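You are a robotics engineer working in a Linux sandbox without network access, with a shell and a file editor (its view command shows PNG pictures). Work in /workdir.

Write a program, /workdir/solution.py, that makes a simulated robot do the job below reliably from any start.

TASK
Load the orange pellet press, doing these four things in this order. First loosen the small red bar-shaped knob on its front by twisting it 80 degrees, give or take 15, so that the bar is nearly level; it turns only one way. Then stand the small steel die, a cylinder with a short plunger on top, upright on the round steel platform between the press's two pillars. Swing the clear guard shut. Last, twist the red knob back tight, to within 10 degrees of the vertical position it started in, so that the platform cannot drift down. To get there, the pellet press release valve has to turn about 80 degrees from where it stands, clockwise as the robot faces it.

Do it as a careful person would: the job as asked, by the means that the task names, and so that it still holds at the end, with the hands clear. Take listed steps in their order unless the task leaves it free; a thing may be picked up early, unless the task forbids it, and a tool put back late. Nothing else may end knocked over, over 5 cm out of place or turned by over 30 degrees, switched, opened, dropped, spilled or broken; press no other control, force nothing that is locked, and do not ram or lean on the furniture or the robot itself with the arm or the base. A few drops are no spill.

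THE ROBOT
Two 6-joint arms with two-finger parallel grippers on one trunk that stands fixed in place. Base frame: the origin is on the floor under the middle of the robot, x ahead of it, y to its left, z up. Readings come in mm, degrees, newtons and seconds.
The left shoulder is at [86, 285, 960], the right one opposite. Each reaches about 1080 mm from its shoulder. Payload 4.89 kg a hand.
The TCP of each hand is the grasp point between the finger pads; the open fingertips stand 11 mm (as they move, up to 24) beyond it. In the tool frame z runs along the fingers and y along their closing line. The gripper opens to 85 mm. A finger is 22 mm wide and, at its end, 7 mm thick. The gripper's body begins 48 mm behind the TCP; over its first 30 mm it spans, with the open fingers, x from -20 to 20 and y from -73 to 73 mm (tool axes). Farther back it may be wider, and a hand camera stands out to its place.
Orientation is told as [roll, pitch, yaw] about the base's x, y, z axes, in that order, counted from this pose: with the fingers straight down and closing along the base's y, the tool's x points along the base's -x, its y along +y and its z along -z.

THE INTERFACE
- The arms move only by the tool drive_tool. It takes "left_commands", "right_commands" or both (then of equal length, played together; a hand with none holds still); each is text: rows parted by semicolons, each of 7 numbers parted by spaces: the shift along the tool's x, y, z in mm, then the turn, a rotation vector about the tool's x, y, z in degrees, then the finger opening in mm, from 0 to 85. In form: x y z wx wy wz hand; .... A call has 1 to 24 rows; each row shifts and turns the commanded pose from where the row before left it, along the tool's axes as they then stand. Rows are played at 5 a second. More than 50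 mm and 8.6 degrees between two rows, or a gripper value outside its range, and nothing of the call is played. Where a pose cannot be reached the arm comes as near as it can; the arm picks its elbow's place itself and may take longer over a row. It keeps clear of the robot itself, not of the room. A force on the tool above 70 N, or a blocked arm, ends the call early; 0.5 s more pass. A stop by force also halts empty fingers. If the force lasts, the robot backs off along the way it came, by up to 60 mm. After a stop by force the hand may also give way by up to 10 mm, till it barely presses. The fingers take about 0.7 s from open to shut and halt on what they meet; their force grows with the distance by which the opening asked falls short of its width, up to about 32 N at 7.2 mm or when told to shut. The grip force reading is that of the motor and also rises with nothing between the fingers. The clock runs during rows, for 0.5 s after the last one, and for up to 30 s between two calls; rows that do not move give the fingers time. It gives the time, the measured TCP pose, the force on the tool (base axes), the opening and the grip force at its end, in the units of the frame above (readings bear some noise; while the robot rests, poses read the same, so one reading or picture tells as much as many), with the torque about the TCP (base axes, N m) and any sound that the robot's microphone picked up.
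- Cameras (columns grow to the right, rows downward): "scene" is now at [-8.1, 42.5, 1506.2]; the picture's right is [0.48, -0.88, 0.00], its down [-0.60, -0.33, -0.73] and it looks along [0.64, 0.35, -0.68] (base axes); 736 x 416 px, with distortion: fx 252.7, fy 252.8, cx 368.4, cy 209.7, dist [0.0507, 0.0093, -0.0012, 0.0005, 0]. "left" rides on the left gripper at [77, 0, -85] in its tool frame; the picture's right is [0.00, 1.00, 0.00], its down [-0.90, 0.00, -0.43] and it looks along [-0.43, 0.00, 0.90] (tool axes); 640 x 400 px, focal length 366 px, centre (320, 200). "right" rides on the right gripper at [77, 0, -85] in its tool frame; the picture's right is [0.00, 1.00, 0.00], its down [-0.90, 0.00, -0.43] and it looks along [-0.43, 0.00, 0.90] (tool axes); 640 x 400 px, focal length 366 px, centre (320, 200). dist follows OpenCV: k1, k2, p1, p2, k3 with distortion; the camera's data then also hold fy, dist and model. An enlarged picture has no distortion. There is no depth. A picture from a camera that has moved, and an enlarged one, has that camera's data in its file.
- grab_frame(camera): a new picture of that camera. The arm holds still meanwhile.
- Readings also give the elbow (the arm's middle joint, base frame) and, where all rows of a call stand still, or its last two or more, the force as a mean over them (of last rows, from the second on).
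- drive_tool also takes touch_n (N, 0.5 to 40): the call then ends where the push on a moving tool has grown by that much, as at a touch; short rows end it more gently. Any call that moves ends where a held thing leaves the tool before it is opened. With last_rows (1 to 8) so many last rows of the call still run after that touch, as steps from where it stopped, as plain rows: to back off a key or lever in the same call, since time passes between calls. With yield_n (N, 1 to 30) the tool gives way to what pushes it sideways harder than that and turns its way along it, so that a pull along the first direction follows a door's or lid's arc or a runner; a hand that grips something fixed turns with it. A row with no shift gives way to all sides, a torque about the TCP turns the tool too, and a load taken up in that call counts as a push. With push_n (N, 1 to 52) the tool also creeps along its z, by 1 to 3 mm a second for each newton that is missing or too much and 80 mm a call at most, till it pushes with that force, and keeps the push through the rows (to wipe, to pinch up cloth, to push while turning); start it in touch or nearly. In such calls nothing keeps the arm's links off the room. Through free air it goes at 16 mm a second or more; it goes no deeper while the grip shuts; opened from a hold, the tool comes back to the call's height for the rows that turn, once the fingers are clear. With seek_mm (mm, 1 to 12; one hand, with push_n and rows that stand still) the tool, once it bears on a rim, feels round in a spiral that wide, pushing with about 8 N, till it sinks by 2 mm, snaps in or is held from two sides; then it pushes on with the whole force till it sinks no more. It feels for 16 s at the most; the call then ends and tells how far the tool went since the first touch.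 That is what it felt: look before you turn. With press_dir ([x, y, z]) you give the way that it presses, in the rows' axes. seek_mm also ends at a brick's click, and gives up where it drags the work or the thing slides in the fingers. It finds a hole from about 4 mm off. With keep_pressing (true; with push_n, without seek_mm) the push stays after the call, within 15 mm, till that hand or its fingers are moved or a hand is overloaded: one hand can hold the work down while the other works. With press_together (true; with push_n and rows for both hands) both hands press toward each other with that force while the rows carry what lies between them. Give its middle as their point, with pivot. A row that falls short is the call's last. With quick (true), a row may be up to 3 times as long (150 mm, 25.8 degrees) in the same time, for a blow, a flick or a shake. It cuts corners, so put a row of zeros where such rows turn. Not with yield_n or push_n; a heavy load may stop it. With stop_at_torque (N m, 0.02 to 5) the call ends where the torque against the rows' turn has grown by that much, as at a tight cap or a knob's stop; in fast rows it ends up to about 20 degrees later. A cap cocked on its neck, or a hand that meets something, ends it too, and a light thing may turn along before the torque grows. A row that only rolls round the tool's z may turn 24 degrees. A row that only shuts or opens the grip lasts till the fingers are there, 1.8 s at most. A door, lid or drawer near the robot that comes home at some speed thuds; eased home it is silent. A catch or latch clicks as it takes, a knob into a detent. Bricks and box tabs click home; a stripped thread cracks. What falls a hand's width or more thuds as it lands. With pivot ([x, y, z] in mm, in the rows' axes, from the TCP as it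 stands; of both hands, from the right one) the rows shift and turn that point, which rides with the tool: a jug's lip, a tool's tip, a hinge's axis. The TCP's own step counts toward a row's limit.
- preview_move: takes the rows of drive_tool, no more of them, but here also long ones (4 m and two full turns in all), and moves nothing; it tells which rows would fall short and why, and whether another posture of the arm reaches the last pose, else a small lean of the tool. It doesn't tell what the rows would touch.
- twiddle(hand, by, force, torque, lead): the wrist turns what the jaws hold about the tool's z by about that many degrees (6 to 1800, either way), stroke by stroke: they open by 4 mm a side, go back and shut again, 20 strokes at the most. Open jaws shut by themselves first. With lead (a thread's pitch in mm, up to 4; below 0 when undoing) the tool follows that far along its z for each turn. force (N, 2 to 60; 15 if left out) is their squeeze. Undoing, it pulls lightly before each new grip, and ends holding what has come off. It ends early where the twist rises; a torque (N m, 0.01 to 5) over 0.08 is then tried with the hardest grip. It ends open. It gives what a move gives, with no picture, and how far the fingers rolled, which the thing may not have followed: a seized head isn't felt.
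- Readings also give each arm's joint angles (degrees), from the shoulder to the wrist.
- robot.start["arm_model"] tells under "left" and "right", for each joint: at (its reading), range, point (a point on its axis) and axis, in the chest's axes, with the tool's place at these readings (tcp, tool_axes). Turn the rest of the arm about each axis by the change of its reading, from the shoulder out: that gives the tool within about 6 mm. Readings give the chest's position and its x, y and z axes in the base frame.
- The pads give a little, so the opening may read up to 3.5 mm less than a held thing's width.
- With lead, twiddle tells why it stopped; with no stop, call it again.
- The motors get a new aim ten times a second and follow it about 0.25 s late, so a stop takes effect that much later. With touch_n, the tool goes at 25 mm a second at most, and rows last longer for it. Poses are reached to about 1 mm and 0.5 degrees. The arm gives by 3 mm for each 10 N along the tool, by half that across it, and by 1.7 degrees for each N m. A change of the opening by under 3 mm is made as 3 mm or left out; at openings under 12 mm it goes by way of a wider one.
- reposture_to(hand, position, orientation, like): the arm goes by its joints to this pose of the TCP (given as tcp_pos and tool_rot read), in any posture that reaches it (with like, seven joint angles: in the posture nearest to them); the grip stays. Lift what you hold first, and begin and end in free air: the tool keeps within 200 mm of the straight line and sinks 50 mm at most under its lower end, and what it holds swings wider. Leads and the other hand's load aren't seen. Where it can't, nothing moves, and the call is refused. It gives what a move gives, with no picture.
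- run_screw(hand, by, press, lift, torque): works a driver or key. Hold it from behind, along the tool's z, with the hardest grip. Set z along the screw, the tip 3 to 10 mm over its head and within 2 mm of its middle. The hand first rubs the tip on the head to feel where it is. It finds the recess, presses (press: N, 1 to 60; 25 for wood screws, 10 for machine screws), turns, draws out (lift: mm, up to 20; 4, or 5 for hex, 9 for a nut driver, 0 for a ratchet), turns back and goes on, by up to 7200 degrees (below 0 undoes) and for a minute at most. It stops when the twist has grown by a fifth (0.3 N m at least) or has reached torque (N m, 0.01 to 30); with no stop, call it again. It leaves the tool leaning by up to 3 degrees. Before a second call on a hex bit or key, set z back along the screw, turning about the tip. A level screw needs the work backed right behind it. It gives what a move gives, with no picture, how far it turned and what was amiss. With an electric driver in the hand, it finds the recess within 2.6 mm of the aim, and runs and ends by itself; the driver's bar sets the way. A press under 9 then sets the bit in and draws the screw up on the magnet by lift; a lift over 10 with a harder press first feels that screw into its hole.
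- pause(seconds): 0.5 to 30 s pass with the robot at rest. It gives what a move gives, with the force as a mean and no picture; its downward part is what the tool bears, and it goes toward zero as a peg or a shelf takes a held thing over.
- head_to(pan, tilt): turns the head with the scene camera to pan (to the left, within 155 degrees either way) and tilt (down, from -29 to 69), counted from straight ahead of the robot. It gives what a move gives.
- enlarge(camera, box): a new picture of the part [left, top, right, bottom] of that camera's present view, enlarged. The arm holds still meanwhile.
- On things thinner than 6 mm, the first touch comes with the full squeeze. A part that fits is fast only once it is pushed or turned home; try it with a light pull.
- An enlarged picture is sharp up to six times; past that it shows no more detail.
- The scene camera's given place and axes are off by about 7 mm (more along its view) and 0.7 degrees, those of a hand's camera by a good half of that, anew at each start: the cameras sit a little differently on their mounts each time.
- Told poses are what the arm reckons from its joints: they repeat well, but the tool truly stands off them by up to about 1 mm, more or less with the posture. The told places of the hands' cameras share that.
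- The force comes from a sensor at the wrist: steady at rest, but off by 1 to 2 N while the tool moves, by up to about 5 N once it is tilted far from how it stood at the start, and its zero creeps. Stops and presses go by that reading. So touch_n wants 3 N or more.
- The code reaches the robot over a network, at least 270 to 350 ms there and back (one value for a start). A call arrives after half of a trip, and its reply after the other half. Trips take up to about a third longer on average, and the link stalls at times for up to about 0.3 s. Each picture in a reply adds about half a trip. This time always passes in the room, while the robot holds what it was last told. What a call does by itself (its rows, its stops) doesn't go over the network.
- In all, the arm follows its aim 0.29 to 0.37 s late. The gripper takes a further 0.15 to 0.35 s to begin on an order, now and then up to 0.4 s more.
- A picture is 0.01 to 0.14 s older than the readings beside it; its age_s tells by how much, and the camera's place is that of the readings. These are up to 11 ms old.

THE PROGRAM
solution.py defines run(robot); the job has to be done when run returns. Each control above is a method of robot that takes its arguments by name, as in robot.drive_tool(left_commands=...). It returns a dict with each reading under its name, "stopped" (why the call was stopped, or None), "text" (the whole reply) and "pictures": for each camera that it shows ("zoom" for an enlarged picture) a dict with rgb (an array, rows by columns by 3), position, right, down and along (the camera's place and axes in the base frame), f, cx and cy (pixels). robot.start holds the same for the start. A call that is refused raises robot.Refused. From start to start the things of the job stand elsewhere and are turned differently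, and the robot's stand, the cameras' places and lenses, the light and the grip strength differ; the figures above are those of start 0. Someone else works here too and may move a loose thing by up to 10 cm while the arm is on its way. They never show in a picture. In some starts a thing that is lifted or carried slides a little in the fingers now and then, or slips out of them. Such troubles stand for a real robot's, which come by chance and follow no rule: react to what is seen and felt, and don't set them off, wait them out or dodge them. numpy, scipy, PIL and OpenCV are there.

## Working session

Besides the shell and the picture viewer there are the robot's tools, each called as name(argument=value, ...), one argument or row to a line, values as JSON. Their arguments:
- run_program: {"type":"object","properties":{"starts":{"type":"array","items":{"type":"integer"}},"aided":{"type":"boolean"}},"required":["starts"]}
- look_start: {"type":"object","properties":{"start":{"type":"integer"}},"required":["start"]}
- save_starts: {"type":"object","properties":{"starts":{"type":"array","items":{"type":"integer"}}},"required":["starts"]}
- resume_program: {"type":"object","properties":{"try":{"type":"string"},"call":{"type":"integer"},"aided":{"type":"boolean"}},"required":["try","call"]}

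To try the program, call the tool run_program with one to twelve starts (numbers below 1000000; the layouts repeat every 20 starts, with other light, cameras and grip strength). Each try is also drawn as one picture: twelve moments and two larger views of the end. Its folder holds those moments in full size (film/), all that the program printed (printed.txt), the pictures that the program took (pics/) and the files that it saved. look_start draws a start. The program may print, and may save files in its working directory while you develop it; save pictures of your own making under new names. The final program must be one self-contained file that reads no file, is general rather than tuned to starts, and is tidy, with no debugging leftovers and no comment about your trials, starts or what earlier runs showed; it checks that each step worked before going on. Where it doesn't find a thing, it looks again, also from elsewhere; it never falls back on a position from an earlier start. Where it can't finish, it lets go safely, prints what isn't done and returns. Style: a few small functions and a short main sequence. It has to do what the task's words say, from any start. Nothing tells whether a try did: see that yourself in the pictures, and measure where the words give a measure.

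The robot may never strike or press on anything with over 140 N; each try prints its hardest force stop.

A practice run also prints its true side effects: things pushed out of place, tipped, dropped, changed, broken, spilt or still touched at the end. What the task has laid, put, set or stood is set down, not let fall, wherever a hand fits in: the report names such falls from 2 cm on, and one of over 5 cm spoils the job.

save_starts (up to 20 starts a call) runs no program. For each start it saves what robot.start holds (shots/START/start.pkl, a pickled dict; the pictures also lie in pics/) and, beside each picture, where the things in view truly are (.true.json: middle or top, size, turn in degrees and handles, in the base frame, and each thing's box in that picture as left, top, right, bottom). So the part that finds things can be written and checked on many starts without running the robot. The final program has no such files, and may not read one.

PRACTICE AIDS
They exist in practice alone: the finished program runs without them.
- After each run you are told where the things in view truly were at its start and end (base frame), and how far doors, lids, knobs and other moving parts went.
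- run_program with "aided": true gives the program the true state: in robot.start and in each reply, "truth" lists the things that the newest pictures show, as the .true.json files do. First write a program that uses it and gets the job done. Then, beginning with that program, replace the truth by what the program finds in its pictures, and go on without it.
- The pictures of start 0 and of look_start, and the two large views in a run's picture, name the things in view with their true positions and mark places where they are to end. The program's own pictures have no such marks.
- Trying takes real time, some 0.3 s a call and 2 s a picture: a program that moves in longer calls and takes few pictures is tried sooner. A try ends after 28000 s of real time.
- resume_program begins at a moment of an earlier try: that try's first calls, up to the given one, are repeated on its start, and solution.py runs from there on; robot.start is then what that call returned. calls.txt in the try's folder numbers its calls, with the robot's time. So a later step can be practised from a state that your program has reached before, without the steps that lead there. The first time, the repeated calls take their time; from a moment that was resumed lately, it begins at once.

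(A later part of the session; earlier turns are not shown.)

View /tmp/m505.png

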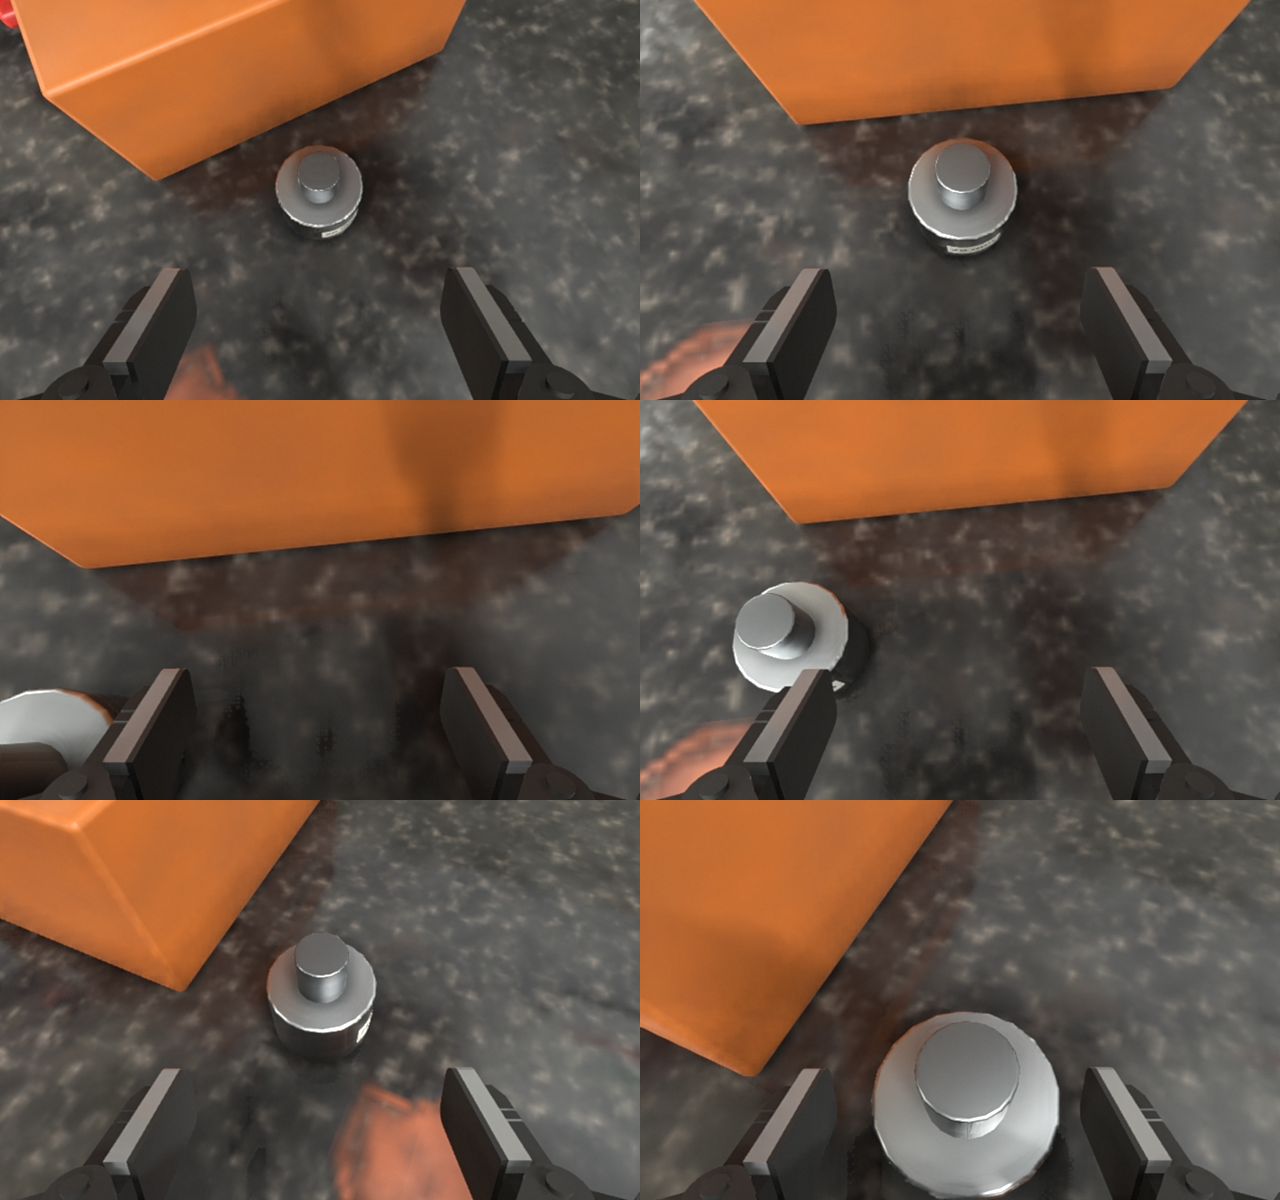

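```bash
cd /workdir; python3 - <<'E'
from PIL import Image
names=['064_left','068_left','073_left','082_left']
ims=[Image.open(f'/workdir/runs/035_start416/pics/{n}.png').convert('RGB') for n in names]
W,H=ims[0].size
out=Image.new('RGB',(W*2,H*2))
for i,im in enumerate(ims): out.paste(im,((i%2)*W,(i//2)*H))
out.save('/tmp/m416.png')
E
for d in runs/035_* runs/036_*; do echo "$d slips=$(grep -c 'left the tool\|no longer in' $d/printed.txt) empty=$(grep -c 'shut to' $d/printed.txt) other=$(grep -vc 'left the tool\|no longer in\|shut to\|is loaded' $d/printed.txt) $(tail -1 $d/printed.txt) $(md5sum < $d/solution.py | cut -c1-6)"; done; md5sum solution.py; grep -n "open(\|truth\|np.load\|pickle\|imwrite" solution.py; grep -n -B3 "^# -----" solution.py | head -70
```

```text
runs/035_start412 slips=0 empty=0 other=0 The press is loaded. dcf733
runs/035_start413 slips=1 empty=0 other=0 The press is loaded. dcf733
runs/035_start414 slips=0 empty=0 other=0 The press is loaded. dcf733
runs/035_start415 slips=0 empty=0 other=0 The press is loaded. dcf733
runs/035_start416 slips=0 empty=1 other=0 The press is loaded. dcf733
runs/035_start417 slips=1 empty=0 other=0 The press is loaded. dcf733
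runs/035_start418 slips=1 empty=0 other=0 The press is loaded. dcf733
runs/035_start419 slips=1 empty=0 other=0 The press is loaded. dcf733
runs/035_start421 slips=0 empty=0 other=0 The press is loaded. dcf733
runs/035_start422 slips=0 empty=0 other=0 The press is loaded. dcf733
runs/035_start441 slips=1 empty=0 other=0 The press is loaded. dcf733
runs/035_start461 slips=0 empty=0 other=0 The press is loaded. dcf733
runs/036_start500 slips=0 empty=0 other=0 The press is loaded. dcf733
runs/036_start503 slips=1 empty=0 other=0 The press is loaded. dcf733
runs/036_start504 slips=0 empty=0 other=0 The press is loaded. dcf733
runs/036_start505 slips=2 empty=1 other=0 The press is loaded. dcf733
runs/036_start506 slips=3 empty=0 other=0 The press is loaded. dcf733
runs/036_start507 slips=0 empty=0 other=0 The press is loaded. dcf733
runs/036_start508 slips=0 empty=0 other=0 The press is loaded. dcf733
runs/036_start509 slips=0 empty=0 other=0 The press is loaded. dcf733
runs/036_start510 slips=0 empty=0 other=0 The press is loaded. dcf733
runs/036_start511 slips=0 empty=0 other=0 The press is loaded. dcf733
runs/036_start525 slips=0 empty=0 other=0 The press is loaded. dcf733
runs/036_start536 slips=0 empty=0 other=0 The press is loaded. dcf733
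dcf7332a431f016f0e10691a0d946ec1  solution.py
33-    """A step did not go as planned."""
34-
35-
36:# ---------------------------------------------------------------- poses
--
72-    return [values.ravel() for values in np.meshgrid(*ranges, indexing="ij")]
73-
74-
75:# ---------------------------------------------------------------- the arms
--
172-    return nearest.reshape(balls.shape[:-1]) - balls[..., 3]
173-
174-
175:# ---------------------------------------------------------------- the robot and what it knows
--
313-        return risk
314-
315-
316:# ---------------------------------------------------------------- planning
--
409-        travel(cell, hand, REST)
410-
411-
412:# ---------------------------------------------------------------- outlines
--
469-    return edges[:, ~np.any(hidden, (0, 2))]
470-
471-
472:# ---------------------------------------------------------------- pictures
--
595-    return take(cell, plan.hand)
596-
597-
598:# ---------------------------------------------------------------- finding things
--
802-    find_press(cell)
803-    note_die(cell, find_die(cell))
804-    survey(cell, "left" if cell.press["scene"][1, 3] > 0 else "right")
805:# ---------------------------------------------------------------- the valve
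--
869-    raise Trouble("the valve does not get to its angle")
870-
871-
872:# ---------------------------------------------------------------- the die
--
1095-    raise Trouble("the die does not get onto the platform")
1096-
1097-
1098:# ---------------------------------------------------------------- the guard
--
1144-    raise Trouble(f"the guard stays {angle} degrees open")
1145-
1146-
1147:# ---------------------------------------------------------------- the job
```

View /tmp/m416.png

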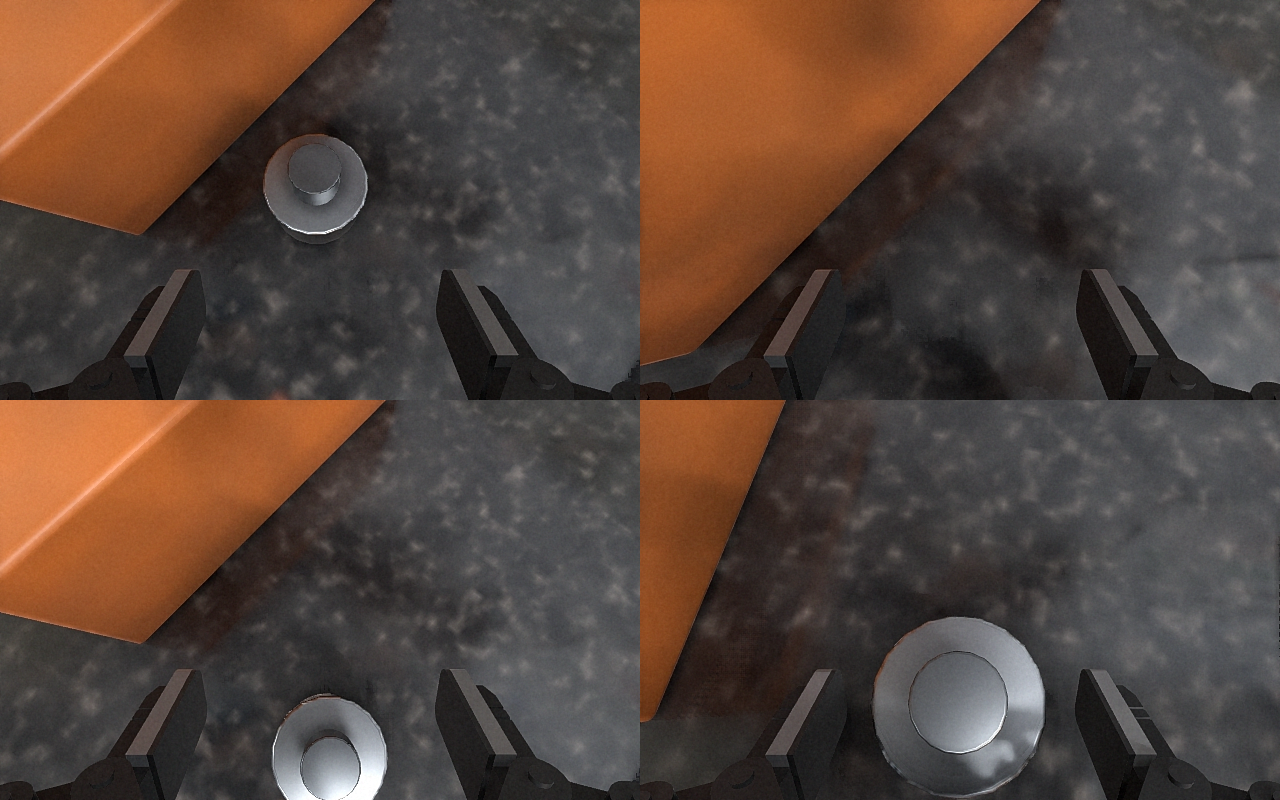

